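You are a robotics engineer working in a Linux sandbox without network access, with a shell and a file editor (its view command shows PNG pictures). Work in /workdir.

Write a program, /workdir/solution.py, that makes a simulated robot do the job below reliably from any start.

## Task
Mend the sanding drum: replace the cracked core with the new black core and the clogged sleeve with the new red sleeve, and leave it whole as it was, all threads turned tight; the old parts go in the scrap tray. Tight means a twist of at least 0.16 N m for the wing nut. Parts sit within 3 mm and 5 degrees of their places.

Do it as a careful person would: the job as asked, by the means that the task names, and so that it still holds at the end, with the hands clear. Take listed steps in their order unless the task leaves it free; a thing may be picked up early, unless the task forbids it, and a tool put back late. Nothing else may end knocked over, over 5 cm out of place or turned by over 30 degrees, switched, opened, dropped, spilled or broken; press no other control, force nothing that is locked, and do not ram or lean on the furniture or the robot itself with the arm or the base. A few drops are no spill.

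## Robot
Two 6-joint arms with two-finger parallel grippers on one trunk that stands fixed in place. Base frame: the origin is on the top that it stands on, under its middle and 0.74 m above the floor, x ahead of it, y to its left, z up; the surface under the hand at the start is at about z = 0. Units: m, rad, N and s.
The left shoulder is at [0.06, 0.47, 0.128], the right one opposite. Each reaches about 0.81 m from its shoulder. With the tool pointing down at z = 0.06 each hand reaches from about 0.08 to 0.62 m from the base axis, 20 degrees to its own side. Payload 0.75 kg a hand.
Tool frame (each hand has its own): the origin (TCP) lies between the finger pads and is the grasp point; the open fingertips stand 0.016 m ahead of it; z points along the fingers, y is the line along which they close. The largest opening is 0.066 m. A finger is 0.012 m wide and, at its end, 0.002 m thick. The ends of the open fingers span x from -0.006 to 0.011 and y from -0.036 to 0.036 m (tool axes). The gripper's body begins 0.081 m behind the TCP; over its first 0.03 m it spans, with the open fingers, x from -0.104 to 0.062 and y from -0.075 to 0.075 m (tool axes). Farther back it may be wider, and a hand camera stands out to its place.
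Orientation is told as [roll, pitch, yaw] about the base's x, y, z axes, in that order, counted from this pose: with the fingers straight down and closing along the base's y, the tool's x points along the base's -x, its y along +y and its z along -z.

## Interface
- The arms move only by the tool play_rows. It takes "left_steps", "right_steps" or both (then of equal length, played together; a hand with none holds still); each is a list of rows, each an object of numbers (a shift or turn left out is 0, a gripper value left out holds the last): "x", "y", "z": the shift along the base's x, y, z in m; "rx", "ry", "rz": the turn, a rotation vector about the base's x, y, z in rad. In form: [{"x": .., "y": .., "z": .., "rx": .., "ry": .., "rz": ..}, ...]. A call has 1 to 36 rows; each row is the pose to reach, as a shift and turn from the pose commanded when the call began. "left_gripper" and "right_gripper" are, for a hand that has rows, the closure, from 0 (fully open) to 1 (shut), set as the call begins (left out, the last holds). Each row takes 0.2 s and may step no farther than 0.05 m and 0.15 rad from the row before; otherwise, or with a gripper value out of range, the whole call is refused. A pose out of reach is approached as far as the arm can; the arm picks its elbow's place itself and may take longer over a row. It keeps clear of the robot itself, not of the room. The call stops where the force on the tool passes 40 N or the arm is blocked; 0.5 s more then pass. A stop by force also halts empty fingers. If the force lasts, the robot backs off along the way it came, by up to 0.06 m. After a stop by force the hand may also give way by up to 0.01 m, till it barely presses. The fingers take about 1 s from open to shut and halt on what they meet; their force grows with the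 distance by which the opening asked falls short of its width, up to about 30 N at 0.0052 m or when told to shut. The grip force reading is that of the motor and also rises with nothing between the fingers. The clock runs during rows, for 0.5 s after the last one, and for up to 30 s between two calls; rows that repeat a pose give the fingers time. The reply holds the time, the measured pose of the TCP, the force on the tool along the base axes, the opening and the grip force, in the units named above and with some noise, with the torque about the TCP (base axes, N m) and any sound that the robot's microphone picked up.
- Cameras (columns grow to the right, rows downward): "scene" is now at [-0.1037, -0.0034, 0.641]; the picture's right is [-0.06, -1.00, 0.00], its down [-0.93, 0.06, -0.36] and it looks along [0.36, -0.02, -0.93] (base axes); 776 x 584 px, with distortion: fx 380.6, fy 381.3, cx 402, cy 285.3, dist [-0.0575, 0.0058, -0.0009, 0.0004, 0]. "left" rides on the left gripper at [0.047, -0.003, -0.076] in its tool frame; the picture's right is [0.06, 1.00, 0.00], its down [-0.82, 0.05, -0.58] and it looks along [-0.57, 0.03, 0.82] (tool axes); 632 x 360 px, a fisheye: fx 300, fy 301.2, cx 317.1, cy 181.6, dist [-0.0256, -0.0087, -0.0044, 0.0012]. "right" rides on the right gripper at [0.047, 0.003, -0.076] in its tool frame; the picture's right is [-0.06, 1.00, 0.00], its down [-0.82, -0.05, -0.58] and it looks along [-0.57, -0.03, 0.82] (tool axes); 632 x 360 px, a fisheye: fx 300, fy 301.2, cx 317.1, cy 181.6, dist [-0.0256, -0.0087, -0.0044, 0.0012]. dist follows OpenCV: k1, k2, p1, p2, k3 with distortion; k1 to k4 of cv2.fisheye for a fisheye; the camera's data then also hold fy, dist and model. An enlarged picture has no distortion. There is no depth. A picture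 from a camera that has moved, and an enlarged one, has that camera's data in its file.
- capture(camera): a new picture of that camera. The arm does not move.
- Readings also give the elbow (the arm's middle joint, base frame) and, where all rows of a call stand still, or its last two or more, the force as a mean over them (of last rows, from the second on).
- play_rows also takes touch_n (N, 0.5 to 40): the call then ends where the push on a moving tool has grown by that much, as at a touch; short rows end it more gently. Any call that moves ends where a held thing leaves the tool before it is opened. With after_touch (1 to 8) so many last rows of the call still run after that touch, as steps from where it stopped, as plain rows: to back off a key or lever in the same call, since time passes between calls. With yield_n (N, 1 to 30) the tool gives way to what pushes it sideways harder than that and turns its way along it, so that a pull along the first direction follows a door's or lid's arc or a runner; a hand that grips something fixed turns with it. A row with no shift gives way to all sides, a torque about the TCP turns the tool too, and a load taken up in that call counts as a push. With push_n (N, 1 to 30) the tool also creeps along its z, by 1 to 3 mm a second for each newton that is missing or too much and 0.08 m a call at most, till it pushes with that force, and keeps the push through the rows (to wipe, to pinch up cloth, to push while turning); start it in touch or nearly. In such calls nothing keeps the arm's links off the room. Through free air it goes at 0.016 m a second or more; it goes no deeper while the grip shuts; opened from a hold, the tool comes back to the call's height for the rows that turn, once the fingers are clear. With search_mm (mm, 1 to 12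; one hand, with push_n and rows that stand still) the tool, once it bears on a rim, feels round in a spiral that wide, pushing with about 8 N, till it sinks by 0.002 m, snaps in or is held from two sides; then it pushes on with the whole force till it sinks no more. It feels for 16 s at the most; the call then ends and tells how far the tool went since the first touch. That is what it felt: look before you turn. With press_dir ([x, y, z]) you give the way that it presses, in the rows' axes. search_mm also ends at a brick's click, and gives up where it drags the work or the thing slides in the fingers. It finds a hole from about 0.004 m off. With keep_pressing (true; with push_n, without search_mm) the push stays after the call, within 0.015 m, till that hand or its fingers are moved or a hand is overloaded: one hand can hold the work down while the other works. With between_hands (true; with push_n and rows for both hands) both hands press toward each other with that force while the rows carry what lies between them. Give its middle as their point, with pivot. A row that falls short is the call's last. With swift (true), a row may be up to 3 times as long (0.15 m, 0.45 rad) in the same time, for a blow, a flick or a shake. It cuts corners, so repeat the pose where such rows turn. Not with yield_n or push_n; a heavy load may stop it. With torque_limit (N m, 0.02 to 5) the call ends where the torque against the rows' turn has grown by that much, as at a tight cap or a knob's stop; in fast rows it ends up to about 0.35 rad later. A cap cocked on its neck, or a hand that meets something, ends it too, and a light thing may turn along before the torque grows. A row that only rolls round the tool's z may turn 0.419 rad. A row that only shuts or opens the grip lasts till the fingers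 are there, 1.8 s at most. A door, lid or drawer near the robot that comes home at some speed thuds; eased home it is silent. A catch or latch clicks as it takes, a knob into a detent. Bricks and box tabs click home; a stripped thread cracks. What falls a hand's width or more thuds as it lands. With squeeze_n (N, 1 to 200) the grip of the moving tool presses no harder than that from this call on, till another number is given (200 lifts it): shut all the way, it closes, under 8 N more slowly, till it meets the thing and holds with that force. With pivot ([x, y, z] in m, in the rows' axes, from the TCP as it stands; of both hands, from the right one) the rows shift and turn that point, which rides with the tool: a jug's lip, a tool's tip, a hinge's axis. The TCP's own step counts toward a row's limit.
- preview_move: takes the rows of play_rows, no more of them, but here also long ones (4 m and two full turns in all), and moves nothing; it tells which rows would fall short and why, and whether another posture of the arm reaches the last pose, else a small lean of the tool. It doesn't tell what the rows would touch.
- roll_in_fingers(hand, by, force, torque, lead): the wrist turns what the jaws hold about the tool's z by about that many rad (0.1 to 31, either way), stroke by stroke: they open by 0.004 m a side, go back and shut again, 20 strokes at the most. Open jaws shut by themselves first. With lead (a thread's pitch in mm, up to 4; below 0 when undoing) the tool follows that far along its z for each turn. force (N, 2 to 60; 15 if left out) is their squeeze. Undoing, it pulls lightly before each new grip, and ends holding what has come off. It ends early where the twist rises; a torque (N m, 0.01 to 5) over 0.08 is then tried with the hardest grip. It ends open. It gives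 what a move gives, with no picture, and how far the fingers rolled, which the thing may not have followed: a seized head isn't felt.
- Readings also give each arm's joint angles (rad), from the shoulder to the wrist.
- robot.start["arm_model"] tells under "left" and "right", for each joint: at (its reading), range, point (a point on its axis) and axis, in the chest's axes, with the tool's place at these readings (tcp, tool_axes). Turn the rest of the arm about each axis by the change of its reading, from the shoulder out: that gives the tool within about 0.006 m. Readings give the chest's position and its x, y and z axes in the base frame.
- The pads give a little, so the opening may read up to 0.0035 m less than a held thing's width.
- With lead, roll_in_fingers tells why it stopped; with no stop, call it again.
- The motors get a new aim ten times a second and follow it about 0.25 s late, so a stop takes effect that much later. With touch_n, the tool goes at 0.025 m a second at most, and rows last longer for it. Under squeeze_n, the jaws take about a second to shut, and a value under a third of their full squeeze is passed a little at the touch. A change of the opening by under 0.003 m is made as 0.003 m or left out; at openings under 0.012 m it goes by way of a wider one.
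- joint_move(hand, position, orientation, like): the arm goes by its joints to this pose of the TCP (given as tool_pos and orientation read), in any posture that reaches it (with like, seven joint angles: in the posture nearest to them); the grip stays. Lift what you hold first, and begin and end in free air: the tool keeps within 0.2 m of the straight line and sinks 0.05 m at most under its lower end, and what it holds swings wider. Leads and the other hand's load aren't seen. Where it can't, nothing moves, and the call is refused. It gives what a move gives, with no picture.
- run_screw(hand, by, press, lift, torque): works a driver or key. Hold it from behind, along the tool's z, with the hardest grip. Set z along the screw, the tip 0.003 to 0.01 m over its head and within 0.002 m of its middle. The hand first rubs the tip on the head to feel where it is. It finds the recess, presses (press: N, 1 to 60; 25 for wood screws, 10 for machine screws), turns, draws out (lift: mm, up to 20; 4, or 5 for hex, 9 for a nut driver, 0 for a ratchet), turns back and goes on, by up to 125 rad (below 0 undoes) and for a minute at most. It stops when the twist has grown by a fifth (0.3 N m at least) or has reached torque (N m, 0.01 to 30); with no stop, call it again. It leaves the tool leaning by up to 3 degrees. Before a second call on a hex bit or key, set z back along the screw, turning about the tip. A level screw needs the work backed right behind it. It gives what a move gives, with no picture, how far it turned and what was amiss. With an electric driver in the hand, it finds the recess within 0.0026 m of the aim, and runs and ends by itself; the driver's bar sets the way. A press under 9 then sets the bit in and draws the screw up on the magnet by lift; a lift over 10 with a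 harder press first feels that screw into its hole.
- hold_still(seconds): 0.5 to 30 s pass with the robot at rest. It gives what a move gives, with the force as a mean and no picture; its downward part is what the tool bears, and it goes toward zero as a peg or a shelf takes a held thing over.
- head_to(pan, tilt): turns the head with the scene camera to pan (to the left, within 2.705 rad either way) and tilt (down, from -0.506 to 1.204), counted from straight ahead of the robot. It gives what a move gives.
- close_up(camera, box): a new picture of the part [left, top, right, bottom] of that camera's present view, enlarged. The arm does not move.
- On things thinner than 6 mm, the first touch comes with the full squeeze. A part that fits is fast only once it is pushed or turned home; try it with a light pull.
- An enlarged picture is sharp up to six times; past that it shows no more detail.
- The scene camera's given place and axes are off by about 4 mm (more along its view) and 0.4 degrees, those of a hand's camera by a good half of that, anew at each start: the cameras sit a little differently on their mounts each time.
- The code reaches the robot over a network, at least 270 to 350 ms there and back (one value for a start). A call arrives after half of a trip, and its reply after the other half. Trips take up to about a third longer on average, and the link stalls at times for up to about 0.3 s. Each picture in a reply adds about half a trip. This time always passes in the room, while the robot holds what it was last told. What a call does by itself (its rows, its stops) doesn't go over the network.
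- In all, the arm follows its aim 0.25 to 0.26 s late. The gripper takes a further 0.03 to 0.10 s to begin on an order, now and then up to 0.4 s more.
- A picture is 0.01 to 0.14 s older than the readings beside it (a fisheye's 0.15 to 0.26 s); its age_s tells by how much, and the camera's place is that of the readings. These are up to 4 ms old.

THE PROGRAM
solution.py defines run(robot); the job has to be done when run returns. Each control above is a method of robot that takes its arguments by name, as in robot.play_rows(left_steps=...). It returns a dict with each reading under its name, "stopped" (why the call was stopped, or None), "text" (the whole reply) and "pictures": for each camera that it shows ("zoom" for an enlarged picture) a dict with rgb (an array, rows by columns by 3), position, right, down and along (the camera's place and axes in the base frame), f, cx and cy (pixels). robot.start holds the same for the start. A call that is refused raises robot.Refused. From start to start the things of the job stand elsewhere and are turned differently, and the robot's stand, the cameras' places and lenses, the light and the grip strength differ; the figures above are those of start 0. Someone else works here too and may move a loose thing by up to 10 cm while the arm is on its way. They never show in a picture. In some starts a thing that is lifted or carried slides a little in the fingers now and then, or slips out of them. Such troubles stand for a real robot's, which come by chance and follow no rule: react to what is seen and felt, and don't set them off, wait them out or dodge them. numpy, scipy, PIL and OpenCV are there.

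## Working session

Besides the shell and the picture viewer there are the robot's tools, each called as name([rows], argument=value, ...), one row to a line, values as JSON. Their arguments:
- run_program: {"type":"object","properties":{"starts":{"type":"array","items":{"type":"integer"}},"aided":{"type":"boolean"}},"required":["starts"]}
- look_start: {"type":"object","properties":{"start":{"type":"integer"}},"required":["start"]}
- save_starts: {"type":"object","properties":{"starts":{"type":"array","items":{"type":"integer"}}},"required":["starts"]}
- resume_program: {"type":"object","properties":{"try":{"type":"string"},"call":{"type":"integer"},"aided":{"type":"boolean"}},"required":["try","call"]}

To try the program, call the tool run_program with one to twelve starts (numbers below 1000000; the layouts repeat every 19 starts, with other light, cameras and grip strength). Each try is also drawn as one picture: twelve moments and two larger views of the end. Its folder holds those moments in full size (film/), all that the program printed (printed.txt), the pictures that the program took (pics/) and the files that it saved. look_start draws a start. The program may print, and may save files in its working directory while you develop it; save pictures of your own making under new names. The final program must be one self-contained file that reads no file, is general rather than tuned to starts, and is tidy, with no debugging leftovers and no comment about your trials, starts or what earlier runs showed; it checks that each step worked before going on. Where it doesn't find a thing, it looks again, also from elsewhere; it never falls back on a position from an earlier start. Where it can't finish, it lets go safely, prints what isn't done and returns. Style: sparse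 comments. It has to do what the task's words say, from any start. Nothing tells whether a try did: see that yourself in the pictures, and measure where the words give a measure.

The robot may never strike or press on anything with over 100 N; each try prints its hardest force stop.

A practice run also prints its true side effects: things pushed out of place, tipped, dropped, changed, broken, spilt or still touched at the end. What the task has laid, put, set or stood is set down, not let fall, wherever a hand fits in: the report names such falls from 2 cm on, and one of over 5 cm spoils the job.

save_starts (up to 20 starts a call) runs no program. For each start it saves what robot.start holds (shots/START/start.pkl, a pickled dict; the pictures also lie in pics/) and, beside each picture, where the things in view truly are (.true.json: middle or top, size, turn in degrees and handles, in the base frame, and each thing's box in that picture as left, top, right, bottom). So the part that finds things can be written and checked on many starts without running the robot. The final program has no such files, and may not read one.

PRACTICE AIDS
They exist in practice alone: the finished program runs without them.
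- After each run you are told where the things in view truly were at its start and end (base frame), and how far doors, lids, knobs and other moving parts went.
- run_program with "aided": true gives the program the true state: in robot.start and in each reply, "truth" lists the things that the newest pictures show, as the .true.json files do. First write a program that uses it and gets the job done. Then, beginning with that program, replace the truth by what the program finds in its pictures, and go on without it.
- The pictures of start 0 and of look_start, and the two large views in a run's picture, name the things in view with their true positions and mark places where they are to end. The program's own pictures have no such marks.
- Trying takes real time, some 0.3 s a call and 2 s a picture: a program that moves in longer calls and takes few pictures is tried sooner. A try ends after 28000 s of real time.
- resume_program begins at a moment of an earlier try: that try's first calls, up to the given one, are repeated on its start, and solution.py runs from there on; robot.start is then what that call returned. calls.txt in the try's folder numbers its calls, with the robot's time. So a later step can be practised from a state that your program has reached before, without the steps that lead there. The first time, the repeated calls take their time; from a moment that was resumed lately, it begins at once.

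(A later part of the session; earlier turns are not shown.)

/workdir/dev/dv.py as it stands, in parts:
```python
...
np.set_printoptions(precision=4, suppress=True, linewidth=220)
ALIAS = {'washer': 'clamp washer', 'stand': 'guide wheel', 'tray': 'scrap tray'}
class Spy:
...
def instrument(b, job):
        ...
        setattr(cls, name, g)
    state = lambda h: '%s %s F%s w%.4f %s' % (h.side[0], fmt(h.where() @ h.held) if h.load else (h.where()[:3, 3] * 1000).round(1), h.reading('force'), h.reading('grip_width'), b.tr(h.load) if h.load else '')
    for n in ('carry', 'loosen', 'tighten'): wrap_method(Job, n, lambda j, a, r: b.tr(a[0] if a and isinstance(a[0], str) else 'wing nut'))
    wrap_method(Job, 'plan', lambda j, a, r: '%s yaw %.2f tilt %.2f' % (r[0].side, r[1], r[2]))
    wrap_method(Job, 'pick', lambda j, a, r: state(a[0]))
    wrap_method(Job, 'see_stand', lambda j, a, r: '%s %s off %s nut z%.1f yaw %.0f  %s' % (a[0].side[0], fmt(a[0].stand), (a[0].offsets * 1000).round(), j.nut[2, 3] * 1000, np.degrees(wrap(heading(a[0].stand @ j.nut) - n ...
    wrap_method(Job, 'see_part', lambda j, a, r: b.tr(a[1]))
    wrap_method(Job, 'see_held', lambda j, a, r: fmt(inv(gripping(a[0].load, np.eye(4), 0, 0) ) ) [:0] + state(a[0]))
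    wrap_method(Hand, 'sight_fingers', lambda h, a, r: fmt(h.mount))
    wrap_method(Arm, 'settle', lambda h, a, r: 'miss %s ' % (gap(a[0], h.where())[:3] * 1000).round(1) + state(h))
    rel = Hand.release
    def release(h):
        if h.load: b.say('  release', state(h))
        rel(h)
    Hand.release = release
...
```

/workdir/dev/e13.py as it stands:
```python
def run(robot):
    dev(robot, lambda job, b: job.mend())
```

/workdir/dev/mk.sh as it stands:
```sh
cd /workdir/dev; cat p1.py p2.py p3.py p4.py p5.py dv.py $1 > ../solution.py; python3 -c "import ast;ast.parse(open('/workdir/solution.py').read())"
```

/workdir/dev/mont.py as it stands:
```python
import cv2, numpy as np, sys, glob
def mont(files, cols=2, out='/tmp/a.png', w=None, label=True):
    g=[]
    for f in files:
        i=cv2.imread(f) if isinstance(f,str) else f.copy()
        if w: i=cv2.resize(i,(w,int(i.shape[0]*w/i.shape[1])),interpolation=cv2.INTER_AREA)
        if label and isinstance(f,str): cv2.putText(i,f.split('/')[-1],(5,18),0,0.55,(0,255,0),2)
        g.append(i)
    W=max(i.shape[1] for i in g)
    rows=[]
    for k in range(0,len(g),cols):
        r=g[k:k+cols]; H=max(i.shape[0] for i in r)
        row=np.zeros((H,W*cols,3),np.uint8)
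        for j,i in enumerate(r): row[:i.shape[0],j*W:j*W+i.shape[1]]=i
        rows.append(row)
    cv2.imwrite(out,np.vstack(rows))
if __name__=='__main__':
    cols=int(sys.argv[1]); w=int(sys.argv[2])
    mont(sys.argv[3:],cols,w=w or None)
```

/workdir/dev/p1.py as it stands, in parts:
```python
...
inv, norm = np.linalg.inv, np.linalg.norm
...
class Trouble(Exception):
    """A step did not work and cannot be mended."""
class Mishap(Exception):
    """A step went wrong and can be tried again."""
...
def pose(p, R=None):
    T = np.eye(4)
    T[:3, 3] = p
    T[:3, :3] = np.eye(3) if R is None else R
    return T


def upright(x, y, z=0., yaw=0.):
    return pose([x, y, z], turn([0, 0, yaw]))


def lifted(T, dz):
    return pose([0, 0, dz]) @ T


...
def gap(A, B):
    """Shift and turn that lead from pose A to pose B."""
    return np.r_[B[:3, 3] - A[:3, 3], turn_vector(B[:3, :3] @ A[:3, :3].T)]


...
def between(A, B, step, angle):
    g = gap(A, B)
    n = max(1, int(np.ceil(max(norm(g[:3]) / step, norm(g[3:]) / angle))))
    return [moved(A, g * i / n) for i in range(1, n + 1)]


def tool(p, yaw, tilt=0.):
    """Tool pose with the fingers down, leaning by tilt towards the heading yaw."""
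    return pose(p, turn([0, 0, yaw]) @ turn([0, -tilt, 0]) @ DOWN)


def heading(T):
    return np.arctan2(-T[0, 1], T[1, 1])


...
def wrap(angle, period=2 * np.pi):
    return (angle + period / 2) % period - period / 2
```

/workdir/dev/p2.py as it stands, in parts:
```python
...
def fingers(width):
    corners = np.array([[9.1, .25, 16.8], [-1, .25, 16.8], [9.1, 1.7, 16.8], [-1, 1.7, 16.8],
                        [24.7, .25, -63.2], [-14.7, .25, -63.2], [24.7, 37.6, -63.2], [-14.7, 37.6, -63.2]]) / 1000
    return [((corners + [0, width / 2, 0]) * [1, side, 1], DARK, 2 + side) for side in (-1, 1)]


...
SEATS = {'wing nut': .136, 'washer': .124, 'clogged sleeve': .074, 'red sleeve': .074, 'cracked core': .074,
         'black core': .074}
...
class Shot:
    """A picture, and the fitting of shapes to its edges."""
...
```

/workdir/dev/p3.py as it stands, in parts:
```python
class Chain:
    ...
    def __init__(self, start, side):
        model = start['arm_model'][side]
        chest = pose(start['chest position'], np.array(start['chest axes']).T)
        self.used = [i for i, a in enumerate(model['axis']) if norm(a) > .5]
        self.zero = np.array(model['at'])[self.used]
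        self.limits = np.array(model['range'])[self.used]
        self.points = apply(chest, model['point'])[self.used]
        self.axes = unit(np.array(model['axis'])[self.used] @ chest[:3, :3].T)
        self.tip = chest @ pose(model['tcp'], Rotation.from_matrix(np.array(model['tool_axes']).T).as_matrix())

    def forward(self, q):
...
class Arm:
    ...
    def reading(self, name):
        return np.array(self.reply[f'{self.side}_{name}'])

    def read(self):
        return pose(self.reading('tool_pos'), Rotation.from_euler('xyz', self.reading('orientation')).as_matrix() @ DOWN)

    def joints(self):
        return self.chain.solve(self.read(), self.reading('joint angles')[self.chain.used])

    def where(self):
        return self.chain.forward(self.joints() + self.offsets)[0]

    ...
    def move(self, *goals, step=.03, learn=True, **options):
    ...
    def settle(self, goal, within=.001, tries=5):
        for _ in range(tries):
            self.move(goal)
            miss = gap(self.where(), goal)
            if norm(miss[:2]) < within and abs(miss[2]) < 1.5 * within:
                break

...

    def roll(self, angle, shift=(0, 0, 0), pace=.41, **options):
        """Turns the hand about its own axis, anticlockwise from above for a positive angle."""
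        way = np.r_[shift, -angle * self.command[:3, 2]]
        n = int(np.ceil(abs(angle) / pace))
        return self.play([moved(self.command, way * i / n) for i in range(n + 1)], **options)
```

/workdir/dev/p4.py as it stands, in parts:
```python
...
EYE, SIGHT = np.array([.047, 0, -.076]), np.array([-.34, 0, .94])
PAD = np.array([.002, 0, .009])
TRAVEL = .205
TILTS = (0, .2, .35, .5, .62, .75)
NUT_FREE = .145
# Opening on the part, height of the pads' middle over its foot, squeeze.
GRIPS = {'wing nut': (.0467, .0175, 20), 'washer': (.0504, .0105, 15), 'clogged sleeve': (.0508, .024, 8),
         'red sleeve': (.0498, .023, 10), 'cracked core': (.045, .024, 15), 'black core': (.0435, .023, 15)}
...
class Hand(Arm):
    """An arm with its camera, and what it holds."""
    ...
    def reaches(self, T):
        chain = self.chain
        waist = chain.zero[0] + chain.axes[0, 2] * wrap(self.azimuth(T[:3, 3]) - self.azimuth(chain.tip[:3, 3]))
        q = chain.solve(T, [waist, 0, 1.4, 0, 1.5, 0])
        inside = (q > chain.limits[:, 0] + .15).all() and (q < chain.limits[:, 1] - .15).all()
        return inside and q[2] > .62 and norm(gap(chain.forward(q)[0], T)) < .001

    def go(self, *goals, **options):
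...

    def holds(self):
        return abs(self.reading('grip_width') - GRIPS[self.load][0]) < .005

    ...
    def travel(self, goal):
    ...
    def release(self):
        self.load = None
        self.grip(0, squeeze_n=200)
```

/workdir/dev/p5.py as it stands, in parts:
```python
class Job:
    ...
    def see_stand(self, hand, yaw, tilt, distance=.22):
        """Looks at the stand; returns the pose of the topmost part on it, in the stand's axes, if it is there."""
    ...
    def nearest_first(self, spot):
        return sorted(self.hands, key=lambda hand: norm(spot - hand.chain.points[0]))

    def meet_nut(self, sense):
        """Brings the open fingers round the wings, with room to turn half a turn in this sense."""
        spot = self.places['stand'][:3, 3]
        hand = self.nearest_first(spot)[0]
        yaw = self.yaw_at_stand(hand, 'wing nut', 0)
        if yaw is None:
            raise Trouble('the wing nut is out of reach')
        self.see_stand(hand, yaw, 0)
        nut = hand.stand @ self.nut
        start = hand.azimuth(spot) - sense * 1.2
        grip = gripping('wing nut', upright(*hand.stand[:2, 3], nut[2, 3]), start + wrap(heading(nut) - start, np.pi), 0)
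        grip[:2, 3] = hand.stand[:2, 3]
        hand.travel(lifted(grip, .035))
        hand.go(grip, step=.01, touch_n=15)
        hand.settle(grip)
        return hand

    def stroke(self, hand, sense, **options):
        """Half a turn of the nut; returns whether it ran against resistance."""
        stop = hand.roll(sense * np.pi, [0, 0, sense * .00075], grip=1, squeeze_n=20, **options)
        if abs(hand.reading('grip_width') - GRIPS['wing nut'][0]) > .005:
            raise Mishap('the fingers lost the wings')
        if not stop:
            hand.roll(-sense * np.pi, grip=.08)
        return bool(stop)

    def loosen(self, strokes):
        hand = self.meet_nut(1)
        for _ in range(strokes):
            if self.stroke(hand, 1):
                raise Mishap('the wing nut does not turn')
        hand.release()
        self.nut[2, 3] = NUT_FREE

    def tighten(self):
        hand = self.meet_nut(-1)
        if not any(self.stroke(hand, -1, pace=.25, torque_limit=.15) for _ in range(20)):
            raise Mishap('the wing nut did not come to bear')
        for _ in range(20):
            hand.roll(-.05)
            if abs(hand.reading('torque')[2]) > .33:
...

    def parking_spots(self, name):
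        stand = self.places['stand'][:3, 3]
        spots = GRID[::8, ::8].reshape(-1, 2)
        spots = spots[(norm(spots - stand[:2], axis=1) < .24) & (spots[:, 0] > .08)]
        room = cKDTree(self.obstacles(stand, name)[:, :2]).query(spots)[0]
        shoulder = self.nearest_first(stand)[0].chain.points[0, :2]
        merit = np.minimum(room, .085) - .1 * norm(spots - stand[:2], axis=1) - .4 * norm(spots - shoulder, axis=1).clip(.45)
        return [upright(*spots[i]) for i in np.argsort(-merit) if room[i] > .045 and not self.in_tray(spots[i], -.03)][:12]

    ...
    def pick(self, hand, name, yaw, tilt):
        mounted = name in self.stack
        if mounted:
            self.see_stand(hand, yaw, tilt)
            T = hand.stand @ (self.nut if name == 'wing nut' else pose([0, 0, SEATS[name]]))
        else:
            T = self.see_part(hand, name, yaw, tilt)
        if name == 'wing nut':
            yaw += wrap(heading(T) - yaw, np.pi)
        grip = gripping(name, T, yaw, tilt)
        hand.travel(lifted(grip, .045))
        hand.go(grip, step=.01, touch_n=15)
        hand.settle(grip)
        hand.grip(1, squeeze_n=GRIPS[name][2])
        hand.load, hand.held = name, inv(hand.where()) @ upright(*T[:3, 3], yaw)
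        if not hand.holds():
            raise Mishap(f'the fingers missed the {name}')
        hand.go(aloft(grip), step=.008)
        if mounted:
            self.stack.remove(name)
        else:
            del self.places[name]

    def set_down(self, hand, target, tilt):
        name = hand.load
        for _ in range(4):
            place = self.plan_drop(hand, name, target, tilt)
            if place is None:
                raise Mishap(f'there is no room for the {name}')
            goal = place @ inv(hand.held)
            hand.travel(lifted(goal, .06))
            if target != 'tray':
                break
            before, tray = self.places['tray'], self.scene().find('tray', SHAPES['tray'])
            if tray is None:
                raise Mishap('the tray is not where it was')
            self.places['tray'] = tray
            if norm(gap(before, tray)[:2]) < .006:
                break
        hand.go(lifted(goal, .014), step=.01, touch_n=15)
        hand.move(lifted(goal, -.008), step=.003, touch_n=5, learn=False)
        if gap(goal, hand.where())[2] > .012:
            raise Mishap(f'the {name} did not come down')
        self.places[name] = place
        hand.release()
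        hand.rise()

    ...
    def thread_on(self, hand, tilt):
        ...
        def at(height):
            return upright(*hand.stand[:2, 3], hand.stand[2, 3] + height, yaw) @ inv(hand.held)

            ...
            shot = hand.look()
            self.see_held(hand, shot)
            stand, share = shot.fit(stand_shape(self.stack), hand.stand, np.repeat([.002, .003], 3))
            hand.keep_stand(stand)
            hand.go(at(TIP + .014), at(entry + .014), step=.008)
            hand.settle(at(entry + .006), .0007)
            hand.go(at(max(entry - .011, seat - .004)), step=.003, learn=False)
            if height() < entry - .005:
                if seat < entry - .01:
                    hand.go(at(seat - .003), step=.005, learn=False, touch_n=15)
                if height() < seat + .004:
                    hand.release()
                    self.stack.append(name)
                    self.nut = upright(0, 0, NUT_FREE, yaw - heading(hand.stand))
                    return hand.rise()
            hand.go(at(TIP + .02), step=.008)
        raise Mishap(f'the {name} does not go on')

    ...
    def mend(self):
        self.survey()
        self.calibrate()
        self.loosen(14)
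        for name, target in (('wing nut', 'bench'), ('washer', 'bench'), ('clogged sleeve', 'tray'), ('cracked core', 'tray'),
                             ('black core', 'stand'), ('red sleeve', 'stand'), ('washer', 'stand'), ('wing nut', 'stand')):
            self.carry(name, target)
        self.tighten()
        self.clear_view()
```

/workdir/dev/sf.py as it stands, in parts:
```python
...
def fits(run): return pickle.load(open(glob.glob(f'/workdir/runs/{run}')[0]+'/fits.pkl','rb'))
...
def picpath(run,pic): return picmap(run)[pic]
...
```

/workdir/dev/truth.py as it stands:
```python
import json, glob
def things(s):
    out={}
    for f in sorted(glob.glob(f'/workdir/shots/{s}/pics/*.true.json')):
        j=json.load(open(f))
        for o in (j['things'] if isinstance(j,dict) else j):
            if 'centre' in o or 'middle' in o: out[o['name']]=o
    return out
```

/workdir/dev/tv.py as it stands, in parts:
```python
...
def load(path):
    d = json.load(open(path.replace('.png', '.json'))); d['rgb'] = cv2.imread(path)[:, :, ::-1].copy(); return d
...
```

```bash
cd /workdir/dev; cat > tl.py <<'E'
"""tl.py run a b : list calls"""
from tv import *
run=sys.argv[1]; a,b=int(sys.argv[2]),int(sys.argv[3])
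for n,name,kw,r in pickle.load(open(f'/workdir/runs/{run}/log.pkl','rb')):
    if not a<=n<=b: continue
    side='left' if ('left_steps' in kw or kw.get('hand')=='left' or kw.get('camera')=='left') else 'right'
    if name!='play_rows' and name!='joint_move': print(n,name,{k:v for k,v in kw.items() if k!='box'}); continue
    rows=kw.get(side+'_steps',[]); last=np.array([rows[-1].get(k,0) for k in ('x','y','z','rx','ry','rz')]) if rows else np.zeros(6)
    print(n,'%.0f'%r['time'],name[:4],side[0],len(rows),(last[:3]*1000).round(1),last[3:].round(2),{k.split('_')[-1] if 'grip' in k else k:v for k,v in kw.items() if 'steps' not in k and k not in('position','orientation','like','hand')},'->',(np.array(r[side+'_tool_pos'])*1000).round(1),np.array(r[side+'_orientation']).round(2),'F',r[side+'_force'],'T',r[side+'_torque'][2],'w',r[side+'_grip_width'],r[side+'_finger_force'],(r.get('stopped') or '')[:60],r.get('sound') or '')
E
for s in 0 1 7 10; do grep -v "fit see_nut" ../runs/018_start$s/trace.txt | grep -A14 "STEP loosen" | grep -v "^ \|^$"; done; python3 tl.py 018_start1 30 39; python3 tl.py 018_start7 30 57
```

```text
27 57s STEP loosen 14
29 59s     fit see_stand q0.99 [197.6 -11.9  -0.1] r[ 0.1 -0.1  0.2] d [0.4 0.2 0.1]
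29 59s   see_stand r [196.9 -12.6  -0.1] r[0.  0.  0.2] off [ -1.   1.   1. -10.  31. -64.] nut z136.6 yaw -90  wing nut [200 -10 149] y-90.0 t0
33 69s   settle miss [-0.2  0.5 -1.1] r [196.7 -12.2 161.9] F[ -2.  -10.4  -2.8] w0.0660 
62 156s   loosen wing nut [200 -10 158] y-90.0 t0
62 156s STEP carry wing nut bench
62 156s   plan right yaw 3.13 tilt 0.00
65 165s     fit see_stand q0.89 [198.8 -11.2  -0.5] r[-0.4 -0.2  0.5] d [ 1.9  1.4 -0.5]
65 165s   see_stand r [198.4  -9.9  -0.5] r[0.  0.  0.6] off [ -1.   3.  -1.  -9.  32. -64.] nut z146.0 yaw 90  wing nut [200 -10 158] y-90.0 t0
67 169s    STOP stopped in row 1 (right hand): the force on the tool changed by as much as was asked; the commanded pose now lies on the row's lin
67 169s FAIL Traceback (most recent call last):
29 56s STEP loosen 14
33 67s     fit see_stand q0.91 [300.8  90.8   0.3] r[-0.1 -0.1 -0.1] d [ 0.1 -0.2  0.2]
33 67s   see_stand l [298.   88.9   0.2] r[ 0.   0.  -0.6] off [-5.  1. -1. 19.  5.  8.] nut z135.9 yaw 90  wing nut [300  90 149] y-90.0 t0
38 79s   settle miss [ 0.1  0.6 -0.6] l [298.   89.5 162. ] F[-4.3  7.8 -1.9] w0.0659 
39 82s    STOP stopped in row 5 (left hand): the held thing left the tool; the commanded pose is now the measured one
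39 82s FAIL Traceback (most recent call last):
28 54s STEP loosen 14
32 65s     fit see_stand q0.96 [253.2  95.5  -0.6] r[0.  0.1 0.8] d [-0.2  0.  -0.2]
32 65s   see_stand l [250.2  94.   -0.5] r[0.  0.  0.3] off [ -6.  -2.   3. -13.  18.  29.] nut z135.9 yaw -89  wing nut [250  90 149] y-90.0 t0
36 76s   settle miss [-0.4  0.9 -0.9] l [249.9  94.9 161. ] F[-3.4  8.1 -2.5] w0.0660 
57 144s FAIL Traceback (most recent call last):
30 58s STEP loosen 14
34 70s     fit see_stand q0.99 [303.   43.2  -0.2] r[ 0.2 -0.   0.6] d [ 0.1  0.5 -0.4]
34 70s   see_stand l [302.1  41.3  -0.2] r[0.  0.  0.5] off [ 14.  -1.   5. -35. -27.  28.] nut z136.0 yaw -90  wing nut [300  40 149] y-90.0 t0
38 79s   settle miss [-0.1  0.5 -0.5] l [302.   41.8 161.9] F[-2.4  3.8 -4.1] w0.0659 
63 161s    STOP stopped in row 9 (left hand): the held thing left the tool; the commanded pose is now the measured one
63 161s FAIL Traceback (most recent call last):
30 58 play r 2 [ 0.6  2.1 -2.7] [-0.02  0.01  0.01] {} -> [276.5  41.2 204.5] [ 0.05 -0.24  1.1 ] F [-6.0, -13.4, -5.8] T 0.0 w 0.0659 0.0  
31 63 play r 20 [  29.7 -506.6  111.7] [-0.12  0.18 -1.16] {} -> [ 307.3 -462.3  321.4] [ 0.04 -0.04 -0.06] F [-1.6, 1.0, -3.8] T -0.01 w 0.0659 0.1  
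32 67 play l 16 [ -14.8 -357.3 -116.3] [-0.   -0.   -1.02] {} -> [284.7 114.  202.1] [ 0.02 -0.   -1.03] F [-1.0, 1.0, -0.2] T 0.03 w 0.0659 0.0  
33 close_up {'camera': 'left'}
34 72 play l 20 [ 14.6 -24.   -1.8] [ 0.06 -0.03 -2.13] {} -> [300.4  89.2 197.7] [-0.    0.02  3.13] F [3.7, -7.0, 3.0] T 0.01 w 0.0659 0.1  
35 75 play l 5 [  0.6  -1.1 -41.2] [ 0.01  0.01 -0.01] {'touch_n': 15} -> [299.5  90.1 161.7] [-0.    0.02  3.12] F [1.2, -1.3, 3.4] T 0.01 w 0.0659 0.1  
36 76 play l 2 [ 0.3 -1.6  2.5] [-0.01  0.    0.01] {} -> [299.4  90.3 160.8] [-0.01  0.01  3.13] F [-5.9, 9.4, -3.2] T -0.02 w 0.0659 0.0  
37 78 play l 2 [-0.7  0.2 14.6] [-0.03 -0.02 -0.01] {} -> [299.2  90.3 165. ] [-0.    0.02  3.12] F [1.0, -0.6, -4.6] T 0.0 w 0.0659 0.1  
38 79 play l 2 [  0.9  -1.8 -13.8] [0.02 0.02 0.  ] {} -> [299.7  89.6 162.3] [-0.01  0.02  3.12] F [-4.3, 7.8, -1.9] T 0.06 w 0.0659 0.0  
39 82 play l 9 [0.  0.  0.8] [ 0.09 -0.03 -3.14] {'squeeze_n': 20, 'gripper': 1.0} -> [300.   86.8 162.8] [ 0.01  0.01 -1.9 ] F [2.7, -3.0, 1.0] T -0.03 w 0.017 15.3 stopped in row 5 (left hand): the held thing left the tool;  
30 61 play r 20 [  67.8 -521.2  115.2] [-0.12  0.18 -1.25] {} -> [ 305.  -476.9  321.2] [-0.08 -0.    0.08] F [-3.6, -0.7, -5.0] T -0.03 w 0.066 0.1  
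31 65 play l 16 [ -67.7 -351.3 -117.5] [-0.  -0.  -1.1] {} -> [234.  116.  200.8] [-0.01 -0.02 -1.14] F [-1.0, 2.1, 0.8] T 0.0 w 0.066 0.1  
32 close_up {'camera': 'left'}
33 71 play l 20 [ 12.8 -25.9  -0.6] [ 0.01 -0.09 -2.01] {} -> [249.2  86.6 200.7] [0.03 0.   3.13] F [2.2, -5.0, 3.7] T 0.07 w 0.066 0.0  
34 74 play l 5 [  0.2  -0.4 -43.2] [0.02 0.01 0.  ] {'touch_n': 15} -> [249.1  86.9 162.5] [ 0.02 -0.    3.13] F [0.0, -0.5, 3.5] T -0.01 w 0.066 0.0  
35 75 play l 2 [-1.3  1.5 10.6] [-0.02 -0.01  0.  ] {} -> [248.5  88.6 160.9] [ 0.02 -0.    3.13] F [5.5, -10.2, 1.3] T 0.0 w 0.066 0.0  
36 76 play l 2 [ 0.2 -3.  -7. ] [ 0.02  0.01 -0.  ] {} -> [247.2  88.8 160.8] [0.02 0.   3.12] F [-3.4, 8.1, -2.5] T 0.02 w 0.066 0.1  
37 80 play l 9 [0.  0.  0.8] [ 0.01 -0.11 -3.14] {'squeeze_n': 20, 'gripper': 1.0} -> [250.   87.7 161.5] [-0.02  0.   -0.02] F [0.8, 1.9, 2.1] T -0.02 w 0.0475 19.7  
38 83 play l 9 [0. 0. 0.] [-0.01  0.11  3.14] {'gripper': 0.08} -> [247.2  86.3 161.5] [ 0.02 -0.    3.13] F [-0.8, 1.4, 0.0] T -0.01 w 0.0605 0.1  
39 86 play l 9 [0.  0.  0.8] [ 0.01 -0.11 -3.14] {'squeeze_n': 20, 'gripper': 1.0} -> [248.4  87.8 161.9] [-0.01  0.   -0.03] F [-1.1, 2.9, 1.5] T -0.02 w 0.0473 18.2  
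40 89 play l 9 [0. 0. 0.] [-0.01  0.11  3.14] {'gripper': 0.08} -> [247.3  86.2 161.9] [ 0.02 -0.    3.12] F [-0.2, 3.1, -0.5] T -0.03 w 0.0603 0.2  
41 93 play l 9 [0.  0.  0.8] [ 0.01 -0.11 -3.14] {'squeeze_n': 20, 'gripper': 1.0} -> [248.1  87.8 162. ] [-0.01  0.   -0.02] F [-2.3, 5.9, -1.6] T -0.05 w 0.0467 19.9  
42 96 play l 9 [0. 0. 0.] [-0.01  0.11  3.14] {'gripper': 0.08} -> [247.   85.9 161.7] [ 0.02 -0.    3.13] F [1.0, -5.3, 2.1] T 0.0 w 0.0608 0.0  
43 99 play l 9 [0.  0.  0.8] [ 0.01 -0.11 -3.14] {'squeeze_n': 20, 'gripper': 1.0} -> [248.6  88.  161.4] [-0.01  0.   -0.02] F [-2.2, 8.2, -4.8] T -0.02 w 0.0459 18.8  
44 102 play l 9 [0. 0. 0.] [-0.01  0.11  3.14] {'gripper': 0.08} -> [248.1  86.5 162.4] [ 0.02 -0.    3.13] F [0.3, 0.5, -0.8] T 0.0 w 0.0609 0.0  
45 105 play l 9 [0.  0.  0.8] [ 0.01 -0.11 -3.14] {'squeeze_n': 20, 'gripper': 1.0} -> [247.8  87.8 162.3] [-0.01  0.   -0.02] F [2.7, -2.4, 2.6] T 0.01 w 0.046 16.8  
46 108 play l 9 [0. 0. 0.] [-0.01  0.11  3.14] {'gripper': 0.08} -> [247.1  86.9 162.3] [ 0.01 -0.01  3.13] F [-2.1, 3.6, -2.2] T -0.01 w 0.0611 0.0  
47 112 play l 9 [0.  0.  0.8] [ 0.01 -0.11 -3.14] {'squeeze_n': 20, 'gripper': 1.0} -> [248.3  87.7 162.7] [-0.01  0.01 -0.02] F [0.7, -1.0, 0.1] T -0.05 w 0.0458 17.2  
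48 115 play l 9 [0. 0. 0.] [-0.01  0.11  3.14] {'gripper': 0.08} -> [247.2  86.1 162.9] [ 0.02 -0.    3.13] F [2.3, -4.5, 1.4] T -0.02 w 0.0607 0.1  
49 118 play l 9 [0.  0.  0.8] [ 0.01 -0.11 -3.14] {'squeeze_n': 20, 'gripper': 1.0} -> [248.2  87.8 162.7] [-0.01  0.   -0.02] F [1.5, 1.4, -0.8] T -0.05 w 0.0454 17.5  
50 121 play l 9 [0. 0. 0.] [-0.01  0.11  3.14] {'gripper': 0.08} -> [247.6  86.9 163.1] [ 0.01 -0.01  3.13] F [2.6, -4.1, -0.1] T -0.05 w 0.0604 0.1  
51 125 play l 9 [0.  0.  0.8] [ 0.01 -0.11 -3.14] {'squeeze_n': 20, 'gripper': 1.0} -> [249.1  87.9 163.5] [-0.01  0.   -0.02] F [-0.5, 5.0, -0.4] T -0.03 w 0.0452 17.2  
52 128 play l 9 [0. 0. 0.] [-0.01  0.11  3.14] {'gripper': 0.08} -> [247.1  86.9 164. ] [ 0.01 -0.01  3.13] F [0.0, 0.2, 0.0] T -0.02 w 0.0612 0.1  
53 131 play l 9 [0.  0.  0.8] [ 0.01 -0.11 -3.14] {'squeeze_n': 20, 'gripper': 1.0} -> [248.4  87.7 164.4] [-0.01  0.01 -0.02] F [0.1, 1.5, 0.0] T -0.08 w 0.0448 17.0  
54 134 play l 9 [0. 0. 0.] [-0.01  0.11  3.14] {'gripper': 0.08} -> [247.5  87.1 164.5] [ 0.01 -0.01  3.13] F [-0.6, 1.0, -1.0] T -0.01 w 0.0608 0.0  
55 137 play l 9 [0.  0.  0.8] [ 0.01 -0.11 -3.14] {'squeeze_n': 20, 'gripper': 1.0} -> [248.9  87.7 166.1] [-0.01  0.01 -0.03] F [0.0, 3.5, -0.5] T -0.04 w 0.0448 17.5  
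56 140 play l 9 [0. 0. 0.] [-0.01  0.11  3.14] {'gripper': 0.08} -> [247.8  86.5 166.1] [ 0.01 -0.01  3.13] F [1.7, -2.1, -0.4] T 0.0 w 0.0607 0.1  
57 144 play l 9 [0.  0.  0.8] [ 0.01 -0.11 -3.14] {'squeeze_n': 20, 'gripper': 1.0} -> [245.   87.5 165.5] [-0.    0.01 -0.04] F [-3.6, 6.4, -5.0] T 0.0 w 0.0183 18.8  
```

```bash
cd /workdir/dev; cat > t10.py <<'E'
from sf import *
st=pickle.load(open('/workdir/shots/0/start.pkl','rb'))
print(st['arm_model']['left']['range'])
class Fake:
    def __init__(s,st): s.start=st
for run in sorted(glob.glob('/workdir/runs/017*')+glob.glob('/workdir/runs/018*')):
    run=run.split('/')[-1]; L={x[0]:x for x in pickle.load(open(f'/workdir/runs/{run}/log.pkl','rb'))}
    s=int(run.split('start')[1]); 
    F=fits(run)
    for side in 'left','right':
        h=Hand(Fake(st),side); V=[]; M=None
        for f in F:
            if f['who'] not in('see_stand','sight_fingers') or L[f['pic']][2]['camera']!=side: continue
            n=f['pic']
            while 'left_tool_pos' not in L[n][3] or L[n][1]=='close_up': n-=1
            while L[n][1]=='play_rows' and side+'_steps' not in L[n][2]: n-=1
            h.reply=L[n][3]; pic=Shot(load(picpath(run,f['pic']))); nominal=inv(h.read())@pic.T
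            incam=inv(f['cam'])@f['T']
            if f['who']=='sight_fingers': M=inv(nominal@incam); continue
            V.append((h.joints(),M@nominal@incam@pose([0,0,.13])))
        tr=[o for o in F[-1]['truth'] if o['name']=='guide wheel'][0]['centre']
        out=[]
        for free in (0,1):
            def err(x):
                m=pose([*x[9:11]*free,0])
                return np.r_[np.ravel([gap(upright(*x[6:8],.13,x[8]),h.chain.forward(q+x[:6])[0]@m@v)/np.repeat([.0005,.005],3) for q,v in V]),x[:6]/[.02,.02,.02,.04,.04,.06],(x[6:8]-tr[:2])/.002,x[9:]/.004]
            r=least_squares(err,np.r_[np.zeros(6),tr[:2],0,0,0],x_scale=.01); out.append('cost %.1f'%r.cost)
        print(run,side,len(V),out,'mount xy',(r.x[9:]*1000).round(1),'M',(M[:3,3]*1000).round(1),(r.x[:6]*1000).round())
E
python3 t10.py
```

```text
[[-3.05433, 3.05433], [-1.81514, 1.22173], [0.0, 0.0], [0.03491, 3.10669], [-3.05433, 3.05433], [-1.8326, 2.19911], [-3.05433, 3.05433]]
017_start0 left 4 ['cost 16.2', 'cost 3.0'] mount xy [-1.7  0. ] M [ 1.7 -0.3 -1.4] [-5.  1.  2. -5. 17. 23.]
017_start0 right 4 ['cost 22.3', 'cost 8.1'] mount xy [-1.8  0.5] M [-0.5  0.6  2.5] [ -5.   5.  -5. -13.  31. -58.]
017_start1 left 4 ['cost 7.3', 'cost 6.7'] mount xy [ 0.4 -0.2] M [-0.  -1.2 -3.5] [-9. -3.  5. 18.  3. 13.]
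017_start1 right 4 ['cost 12.4', 'cost 12.3'] mount xy [-0.1 -0.1] M [ 1.5  0.7 -0.6] [  7.  13. -23. -33.  48. -72.]
017_start10 left 4 ['cost 6.0', 'cost 5.2'] mount xy [-0.4  0.2] M [ 2.9  0.6 -1.8] [ 18.  -5.  10. -35. -30.  18.]
017_start10 right 4 ['cost 7.8', 'cost 6.8'] mount xy [ 0.1 -1.3] M [-0.5 -1.5  2.5] [  7.  12. -19. -12.  24. -55.]
017_start18 left 4 ['cost 9.8', 'cost 7.6'] mount xy [-0.7 -0.5] M [-0.4  1.5 -0.1] [-12.   4.  -2.  -3.  38. -81.]
017_start18 right 4 ['cost 14.1', 'cost 13.6'] mount xy [-0.7 -0.2] M [ 0.  -0.8 -0.1] [ 20.   2.  -8. -26. -10.   6.]
017_start20 left 4 ['cost 18.7', 'cost 5.1'] mount xy [-1.8  0.6] M [3.  0.2 1.3] [-6. -7. 10. 16. -5. 19.]
017_start20 right 4 ['cost 12.0', 'cost 11.7'] mount xy [-0.1 -0.8] M [-0.3  1.8 -0.3] [ 12.  15. -25. -41.  50. -70.]
017_start7 left 4 ['cost 8.5', 'cost 5.0'] mount xy [-0.9 -0. ] M [0.3 2.1 2.4] [ -1.   1.  -2. -13.  19.  29.]
017_start7 right 4 ['cost 10.3', 'cost 9.6'] mount xy [-0.7  0.7] M [-1.   1.1  1.2] [-28.  -2. -13.  84.  23.  56.]
018_start0 left 4 ['cost 16.5', 'cost 2.5'] mount xy [-1.8  0.1] M [ 1.7 -0.4 -1.5] [-5.  2.  2. -4. 17. 24.]
018_start0 right 6 ['cost 37.2', 'cost 9.6'] mount xy [-1.8  1.2] M [-0.5  0.6  2.6] [ -7.   3.  -1.  -9.  31. -38.]
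018_start1 left 5 ['cost 6.9', 'cost 6.7'] mount xy [ 0.2 -0.2] M [ 0.1 -1.2 -3.6] [-9. -2.  4. 18.  4. 12.]
018_start1 right 4 ['cost 11.8', 'cost 11.0'] mount xy [-0.1 -1.2] M [ 1.5  0.7 -0.6] [  9.  14. -26. -36.  50. -77.]
018_start10 left 5 ['cost 6.2', 'cost 5.4'] mount xy [-0.4  0.4] M [ 2.9  0.6 -1.8] [ 18.  -5.  10. -35. -30.  13.]
018_start10 right 4 ['cost 7.9', 'cost 7.2'] mount xy [-0.1 -1.1] M [-0.2 -1.4  2.6] [  8.  14. -22. -14.  26. -47.]
018_start7 left 5 ['cost 9.3', 'cost 5.5'] mount xy [-0.9 -0.1] M [0.3 2.1 2.4] [ -2.   2.  -3. -13.  19.  28.]
018_start7 right 4 ['cost 19.4', 'cost 18.4'] mount xy [-1.   0.3] M [-1.1  1.3  1.1] [-27.  -9.   2.  84.  15.  61.]
```

```bash
cd /workdir/dev; python3 tl.py 018_start0 58 67; python3 - <<'E'
import pickle
L=pickle.load(open('/workdir/runs/018_start0/log.pkl','rb')); print(L[-1][3]['stopped'])
E
cat e10.py | head -80
```

```text
58 146 play r 9 [0.  0.  0.8] [ 0.    0.17 -3.14] {'squeeze_n': 20, 'gripper': 1.0} -> [194.5  -4.1 169. ] [-0.02 -0.01  3.08] F [-3.2, -9.1, -2.7] T -0.01 w 0.0456 17.6  
59 149 play r 9 [0. 0. 0.] [ 0.    0.17 -3.14] {'gripper': 0.08} -> [195.6  -3.3 170.4] [ 0.03  0.01 -0.05] F [-1.4, -7.6, -2.8] T -0.01 w 0.0604 0.0  
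60 152 play r 9 [0.  0.  0.8] [ 0.    0.17 -3.14] {'squeeze_n': 20, 'gripper': 1.0} -> [194.9  -4.8 169.5] [-0.02 -0.01  3.08] F [-0.1, -1.0, 2.9] T -0.01 w 0.0456 17.6  
61 155 play r 9 [0. 0. 0.] [-0.   -0.17  3.14] {'gripper': 0.08} -> [195.7  -2.8 170.8] [ 0.03  0.01 -0.05] F [1.1, 4.9, 2.5] T -0.02 w 0.0606 0.0  
62 156 play r 1 [0. 0. 0.] [0. 0. 0.] {'squeeze_n': 200, 'gripper': 0.0} -> [195.7  -2.9 170.7] [ 0.03  0.01 -0.06] F [-0.4, -0.6, -0.9] T 0.06 w 0.0656 0.1  
63 158 play r 4 [-0.5  0.9 31.9] [-0.01  0.    0.  ] {} -> [195.4  -3.8 204.9] [ 0.03  0.01 -0.06] F [-2.1, -8.3, -2.7] T -0.01 w 0.0656 0.1  
64 165 play r 30 [27.7 -6.3  7.6] [-0.02 -0.18  3.12] {} -> [224.8  -6.3 204.7] [-0.04  0.    3.07] F [3.7, 12.4, 4.4] T 0.02 w 0.0656 0.0  
65 close_up {'camera': 'right'}
66 167 play r 4 [-29.5   3.3  18.5] [0.01 0.   0.  ] {} -> [195.4  -3.7 217.9] [-0.04 -0.    3.08] F [1.5, 1.9, -4.2] T 0.02 w 0.0656 0.1  
67 169 play r 6 [  1.5   1.  -56.2] [-0.02  0.01 -0.  ] {'touch_n': 15} -> [196.   -3.2 215.4] [-0.04 -0.    3.08] F [3.1, 11.6, 3.9] T 0.01 w 0.0656 0.1 stopped in row 1 (right hand): the force on the tool changed 
stopped in row 1 (right hand): the force on the tool changed by as much as was asked; the commanded pose now lies on the row's line, as far along as the tool got
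def run(robot):
    b = Spy(robot); a = Arm(b, 'right'); l = Arm(b, 'left'); b.restore('013_start0/sleeveon', a, l); l.bias *= 0
    at = lambda x, y, z, yaw=0, tilt=0: tool([x, y, z], yaw, tilt)
    zoom = lambda a: b.close_up(camera=a.side, box=BOX)
    def tests(l, name, z, offs):
        for d in offs:
            l.move(at(.2 + d[0], -.01 + d[1], z + .016)); l.move(at(.2 + d[0], -.01 + d[1], z + .005), step=.005); b.show(l, 'over %s' % (d,), name)
            l.move(at(.2 + d[0], -.01 + d[1], z - .01), step=.003, learn=False); b.show(l, '   in', name)
            l.move(at(.2 + d[0], -.01 + d[1], z + .016), step=.005)
    l.jump(at(.1, .3, .2, -.5)); l.move(at(.042, .3, .085, -1.57)); zoom(l); l.settle(at(.042, .3, .042, -1.57)); l.grip(1, squeeze_n=10); b.show(l, 'gripped', 'red sleeve'); zoom(l)
    l.move(at(.042, .3, .21, -1.57), at(.2, -.01, .21)); l.settle(at(.2, -.01, .18)); b.show(l, 'over', 'red sleeve'); zoom(l)
    tests(l, 'red sleeve', .124 + .042, [(.003, 0), (0, .003), (-.004, 0), (0, -.004), (0, 0)])
    l.move(at(.2, -.01, .172), step=.005); l.move(at(.2, -.01, .108), step=.005, touch_n=12); b.show(l, 'down', 'red sleeve'); zoom(l)
    l.grip(0); l.move(at(.2, -.01, .2), at(.175, -.01, .2)); b.show(l, 'look', 'red sleeve', 'black core'); zoom(l)
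    l.move(at(.2, .3, .25)); b.check('sleeveon', a, l)
    a.jump(at(.15, -.2, .2)); a.move(at(.081, -.127, .06)); zoom(a); a.move(at(.099, -.1255, .045)); a.settle(at(.099, -.1255, .0195)); a.grip(1, squeeze_n=15); b.show(a, 'gripped', 'clamp washer'); zoom(a)
    a.move(at(.1, -.125, .21), at(.2, -.01, .21)); a.settle(at(.2, -.01, .19)); b.show(a, 'over', 'clamp washer'); zoom(a)
    tests(a, 'clamp washer', .154 + .0195, [(.003, 0), (0, .003), (-.004, 0), (0, 0)])
    a.move(at(.2, -.01, .18), step=.005); a.move(at(.2, -.01, .135), step=.005, touch_n=12); b.show(a, 'down', 'clamp washer'); zoom(a)
    a.grip(0); a.move(at(.2, -.01, .2), at(.175, -.01, .2)); b.show(a, 'look', 'clamp washer'); zoom(a)
    a.move(at(.17, -.142, .2), at(.17, -.142, .07)); zoom(a); a.move(at(.189, -.141, .05)); a.settle(at(.189, -.141, .024, -.05)); a.grip(1, squeeze_n=20); b.show(a, 'gripped', 'wing nut'); zoom(a)
    a.move(at(.19, -.14, .21), at(.2, -.01, .21)); a.settle(at(.2, -.01, .195)); b.show(a, 'over', 'wing nut'); zoom(a)
    b.check('nutover', a, l)
    tests(a, 'wing nut', .154 + .024, [(.003, 0), (0, .003), (0, 0)])
    b.check('nutover2', a, l)
    b.save()
```

```bash
cd /workdir/dev; python3 - <<'E'
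s=open('p2.py').read()
s=s.replace("""[[9.1, .25, 16.8], [-1, .25, 16.8], [9.1, 1.7, 16.8], [-1, 1.7, 16.8],
                        [24.7, .25, -63.2], [-14.7, .25, -63.2], [24.7, 37.6, -63.2], [-14.7, 37.6, -63.2]]""",
"""[[8.4, .25, 16.8], [-1.7, .25, 16.8], [8.4, 1.7, 16.8], [-1.7, 1.7, 16.8],
                        [24, .25, -63.2], [-15.4, .25, -63.2], [24, 37.6, -63.2], [-15.4, 37.6, -63.2]]""")
open('p2.py','w').write(s)
s=open('p4.py').read()
s=s.replace("PAD = np.array([.002, 0, .009])","PAD = np.array([.003, 0, .009])")
s=s.replace("NUT_FREE = .145\n","NUT_FREE = .145\nFORK, SWING = .52, 1.92\n")
s=s.replace("""    def holds(self):""","""    def lower(self, goal):
        \"\"\"Goes down in short stages; returns whether the way was free.\"\"\"
        for T in between(self.where(), goal, .014, 1):
            self.go(T, step=.005, learn=False)
            if gap(T, self.where())[2] > .006:
                return False
        return True

    def enclose(self, goal):
        self.travel(lifted(goal, .05))
        self.go(lifted(goal, .04))
        if not self.lower(goal):
            raise Mishap('the fingers came down on something')
        self.settle(goal)

    def holds(self):""")
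open('p4.py','w').write(s)
s=open('p5.py').read()
a=s.index("    def meet_nut"); b=s.index("    def parking_spots")
s=s[:a]+'''    def meet_nut(self, sense):
        """Sets the fingers between the wings like a fork; returns the hand and how far it can turn in this sense."""
        spot = self.places['stand'][:3, 3]
        hand = self.nearest_first(spot)[0]
        azimuth = hand.azimuth(spot)
        tilt = next((t for t in (0, .1, .2) if hand.reaches(tool(spot + [0, 0, TRAVEL], azimuth, t))), None)
        if tilt is None:
            raise Trouble('the wing nut is out of reach')
        self.see_stand(hand, azimuth, tilt)
        twist = wrap(heading(hand.stand @ self.nut) + np.pi / 2 - azimuth + sense * .35, np.pi) - sense * .35
        hand.enclose(tool(hand.stand[:3, 3] + [0, 0, .151], azimuth, tilt) @ upright(0, 0, -PAD[2], -twist))
        return hand, sense * SWING - twist

    def strokes(self, sense, count, **options):
        """Pushes the nut round by half turns; returns the hand and whether it met resistance."""
        hand, angle = self.meet_nut(sense)
        for i in range(count):
            if i:
                angle = 2 * sense * SWING
                hand.roll(-angle, grip=0)
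            if hand.roll(angle, grip=FORK, **options):
                return hand, True
        return hand, False

    def loosen(self, count):
        hand, stuck = self.strokes(1, count)
        hand.release()
        if stuck:
            raise Mishap('the wing nut does not turn')
        self.nut[2, 3] = NUT_FREE

    def tighten(self):
        hand, bears = self.strokes(-1, 20, pace=.25, torque_limit=.15)
        if not bears:
            raise Mishap('the wing nut did not come to bear')
        for _ in range(20):
            hand.roll(-.05)
            if abs(hand.reading('torque')[2]) > .33:
                break
        else:
            raise Mishap('the wing nut is not tight')
        hand.roll(.3)
        hand.release()
        self.nut[2, 3] = SEATS['wing nut']

'''+s[b:]
s=s.replace("""        hand.travel(lifted(grip, .045))
        hand.go(grip, step=.01, touch_n=15)
        hand.settle(grip)
""","""        hand.enclose(grip)
""")
s=s.replace("""        hand.go(lifted(goal, .014), step=.01, touch_n=15)
        hand.move(lifted(goal, -.008), step=.003, touch_n=5, learn=False)
        if gap(goal, hand.where())[2] > .012:
""","""        hand.go(lifted(goal, .05))
        hand.lower(lifted(goal, -.004))
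        if gap(goal, hand.where())[2] > .008:
""")
s=s.replace("""                if seat < entry - .01:
                    hand.go(at(seat - .003), step=.005, learn=False, touch_n=15)
""","""                hand.lower(at(seat - .004))
""")
s=s.replace("self.loosen(14)","self.loosen(15)")
open('p5.py','w').write(s)
s=open('p3.py').read()
s=s.replace("def roll(self, angle, shift=(0, 0, 0), pace=.41, **options):","def roll(self, angle, pace=.41, **options):").replace("way = np.r_[shift, -angle","way = np.r_[0, 0, 0, -angle")
open('p3.py','w').write(s)
E
sh mk.sh e13.py
```

```text
(no output)
```

run_program(starts=[0,1,7,10], aided=true)

```text
start 0: the program ran to its end; ended at 279 s after 116 calls; force stops 0; side effects: old sleeve is still touched; picture: runs/019_start0/film.png
truly, at the start (base frame, m): guide wheel middle [0.2, -0.01, 0.068], turned -90.0 degrees; black core middle [0.18, 0.303, 0.025], turned 166.0 degrees; red sleeve middle [0.007, 0.253, 0.025], turned -158.0 degrees; clamp washer middle [0.2, -0.01, 0.13], turned -90.0 degrees; wing nut middle [0.2, -0.01, 0.149], turned -90.0 degrees; cracked core middle [0.2, -0.01, 0.099], turned -90.0 degrees; clogged sleeve middle [0.2, -0.01, 0.099], turned -90.0 degrees; scrap tray top [0.161, -0.278, 0.004], turned -99.0 degrees; oil can middle [0.53, 0.52, 0.093], turned -60.0 degrees; scrap tray middle [0.161, -0.278, 0.018], turned -99.0 degrees
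truly, at the end (base frame, m): guide wheel middle [0.201, -0.01, 0.068], turned -90.0 degrees; black core middle [0.18, 0.303, 0.025], turned 166.0 degrees; red sleeve middle [0.007, 0.253, 0.025], turned -158.0 degrees; clamp washer middle [0.275, -0.149, 0.006], turned 22.0 degrees; wing nut middle [0.096, -0.111, 0.012], turned 60.0 degrees; cracked core middle [0.2, -0.01, 0.099], turned -90.0 degrees; clogged sleeve middle [0.169, -0.238, 0.089], turned -69.0 degrees; scrap tray top [0.161, -0.278, 0.004], turned -99.0 degrees; scrap tray middle [0.161, -0.278, 0.018], turned -99.0 degrees; leaflet middle [0.416, -0.065, 0.133], turned -84.0 degrees; oil can middle [0.53, 0.52, 0.093], turned -60.0 degrees
FAIL 116 Mishap('the tray is not where it was')

start 1: the program ran to its end; ended at 668 s after 290 calls; force stops 0; side effects: none; picture: runs/019_start1/film.png
truly, at the start (base frame, m): guide wheel middle [0.3, 0.09, 0.068], turned -90.0 degrees; black core middle [0.197, 0.394, 0.025], turned 142.0 degrees; red sleeve middle [0.212, 0.269, 0.025], turned 114.0 degrees; clamp washer middle [0.3, 0.09, 0.13], turned -90.0 degrees; wing nut middle [0.3, 0.09, 0.149], turned -90.0 degrees; clogged sleeve middle [0.3, 0.09, 0.099], turned -90.0 degrees; scrap tray top [0.167, -0.215, 0.004], turned -93.0 degrees; scrap tray middle [0.167, -0.215, 0.018], turned -93.0 degrees
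truly, at the end (base frame, m): guide wheel middle [0.3, 0.09, 0.068], turned -92.0 degrees; black core middle [0.3, 0.09, 0.099], turned -119.0 degrees; red sleeve middle [0.3, 0.091, 0.099], turned 109.0 degrees; clamp washer middle [0.3, 0.09, 0.13], turned -97.0 degrees; wing nut middle [0.3, 0.09, 0.149], turned 31.0 degrees; cracked core middle [0.167, -0.252, 0.029], turned -94.0 degrees; clogged sleeve middle [0.17, -0.183, 0.029], turned -73.0 degrees; scrap tray top [0.168, -0.213, 0.004], turned -93.0 degrees; scrap tray middle [0.168, -0.213, 0.018], turned -93.0 degrees

start 7: the program ran to its end; ended at 670 s after 296 calls; force stops 0; side effects: none; picture: runs/019_start7/film.png
truly, at the start (base frame, m): guide wheel middle [0.25, 0.09, 0.068], turned -90.0 degrees; black core middle [0.321, 0.333, 0.025], turned -32.0 degrees; red sleeve middle [0.227, 0.25, 0.025], turned -161.0 degrees; clamp washer middle [0.25, 0.09, 0.13], turned -90.0 degrees; wing nut middle [0.25, 0.09, 0.149], turned -90.0 degrees; clogged sleeve middle [0.25, 0.09, 0.099], turned -90.0 degrees; scrap tray top [0.114, -0.188, 0.004], turned -118.0 degrees; leaflet middle [0.533, 0.208, 0.133], turned -80.0 degrees
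truly, at the end (base frame, m): guide wheel middle [0.25, 0.09, 0.068], turned -91.0 degrees; black core middle [0.25, 0.09, 0.099], turned -54.0 degrees; red sleeve middle [0.25, 0.09, 0.099], turned -158.0 degrees; clamp washer middle [0.25, 0.09, 0.13], turned -90.0 degrees; wing nut middle [0.25, 0.09, 0.149], turned 25.0 degrees; cracked core middle [0.099, -0.219, 0.029], turned -95.0 degrees; clogged sleeve middle [0.134, -0.154, 0.029], turned -99.0 degrees; scrap tray top [0.115, -0.184, 0.004], turned -118.0 degrees; leaflet middle [0.533, 0.208, 0.133], turned -80.0 degrees; oil can middle [0.58, 0.62, 0.093], turned -60.0 degrees

start 10: the program ran to its end; ended at 715 s after 300 calls; force stops 0; side effects: none; picture: runs/019_start10/film.png
truly, at the start (base frame, m): guide wheel middle [0.3, 0.04, 0.068], turned -90.0 degrees; black core middle [0.247, 0.283, 0.025], turned 170.0 degrees; red sleeve middle [0.294, 0.157, 0.025], turned -171.0 degrees; clamp washer middle [0.3, 0.04, 0.13], turned -90.0 degrees; wing nut middle [0.3, 0.04, 0.149], turned -90.0 degrees; clogged sleeve middle [0.3, 0.04, 0.099], turned -90.0 degrees; scrap tray top [0.174, -0.149, 0.004], turned -79.0 degrees
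truly, at the end (base frame, m): guide wheel middle [0.3, 0.04, 0.068], turned -90.0 degrees; black core middle [0.3, 0.039, 0.099], turned 115.0 degrees; red sleeve middle [0.299, 0.04, 0.099], turned 10.0 degrees; clamp washer middle [0.3, 0.04, 0.13], turned -161.0 degrees; wing nut middle [0.3, 0.04, 0.149], turned 164.0 degrees; cracked core middle [0.179, -0.181, 0.029], turned -74.0 degrees; clogged sleeve middle [0.166, -0.106, 0.029], turned -66.0 degrees; scrap tray top [0.175, -0.147, 0.004], turned -79.0 degrees; oil can middle [0.63, 0.57, 0.093], turned -60.0 degrees
```

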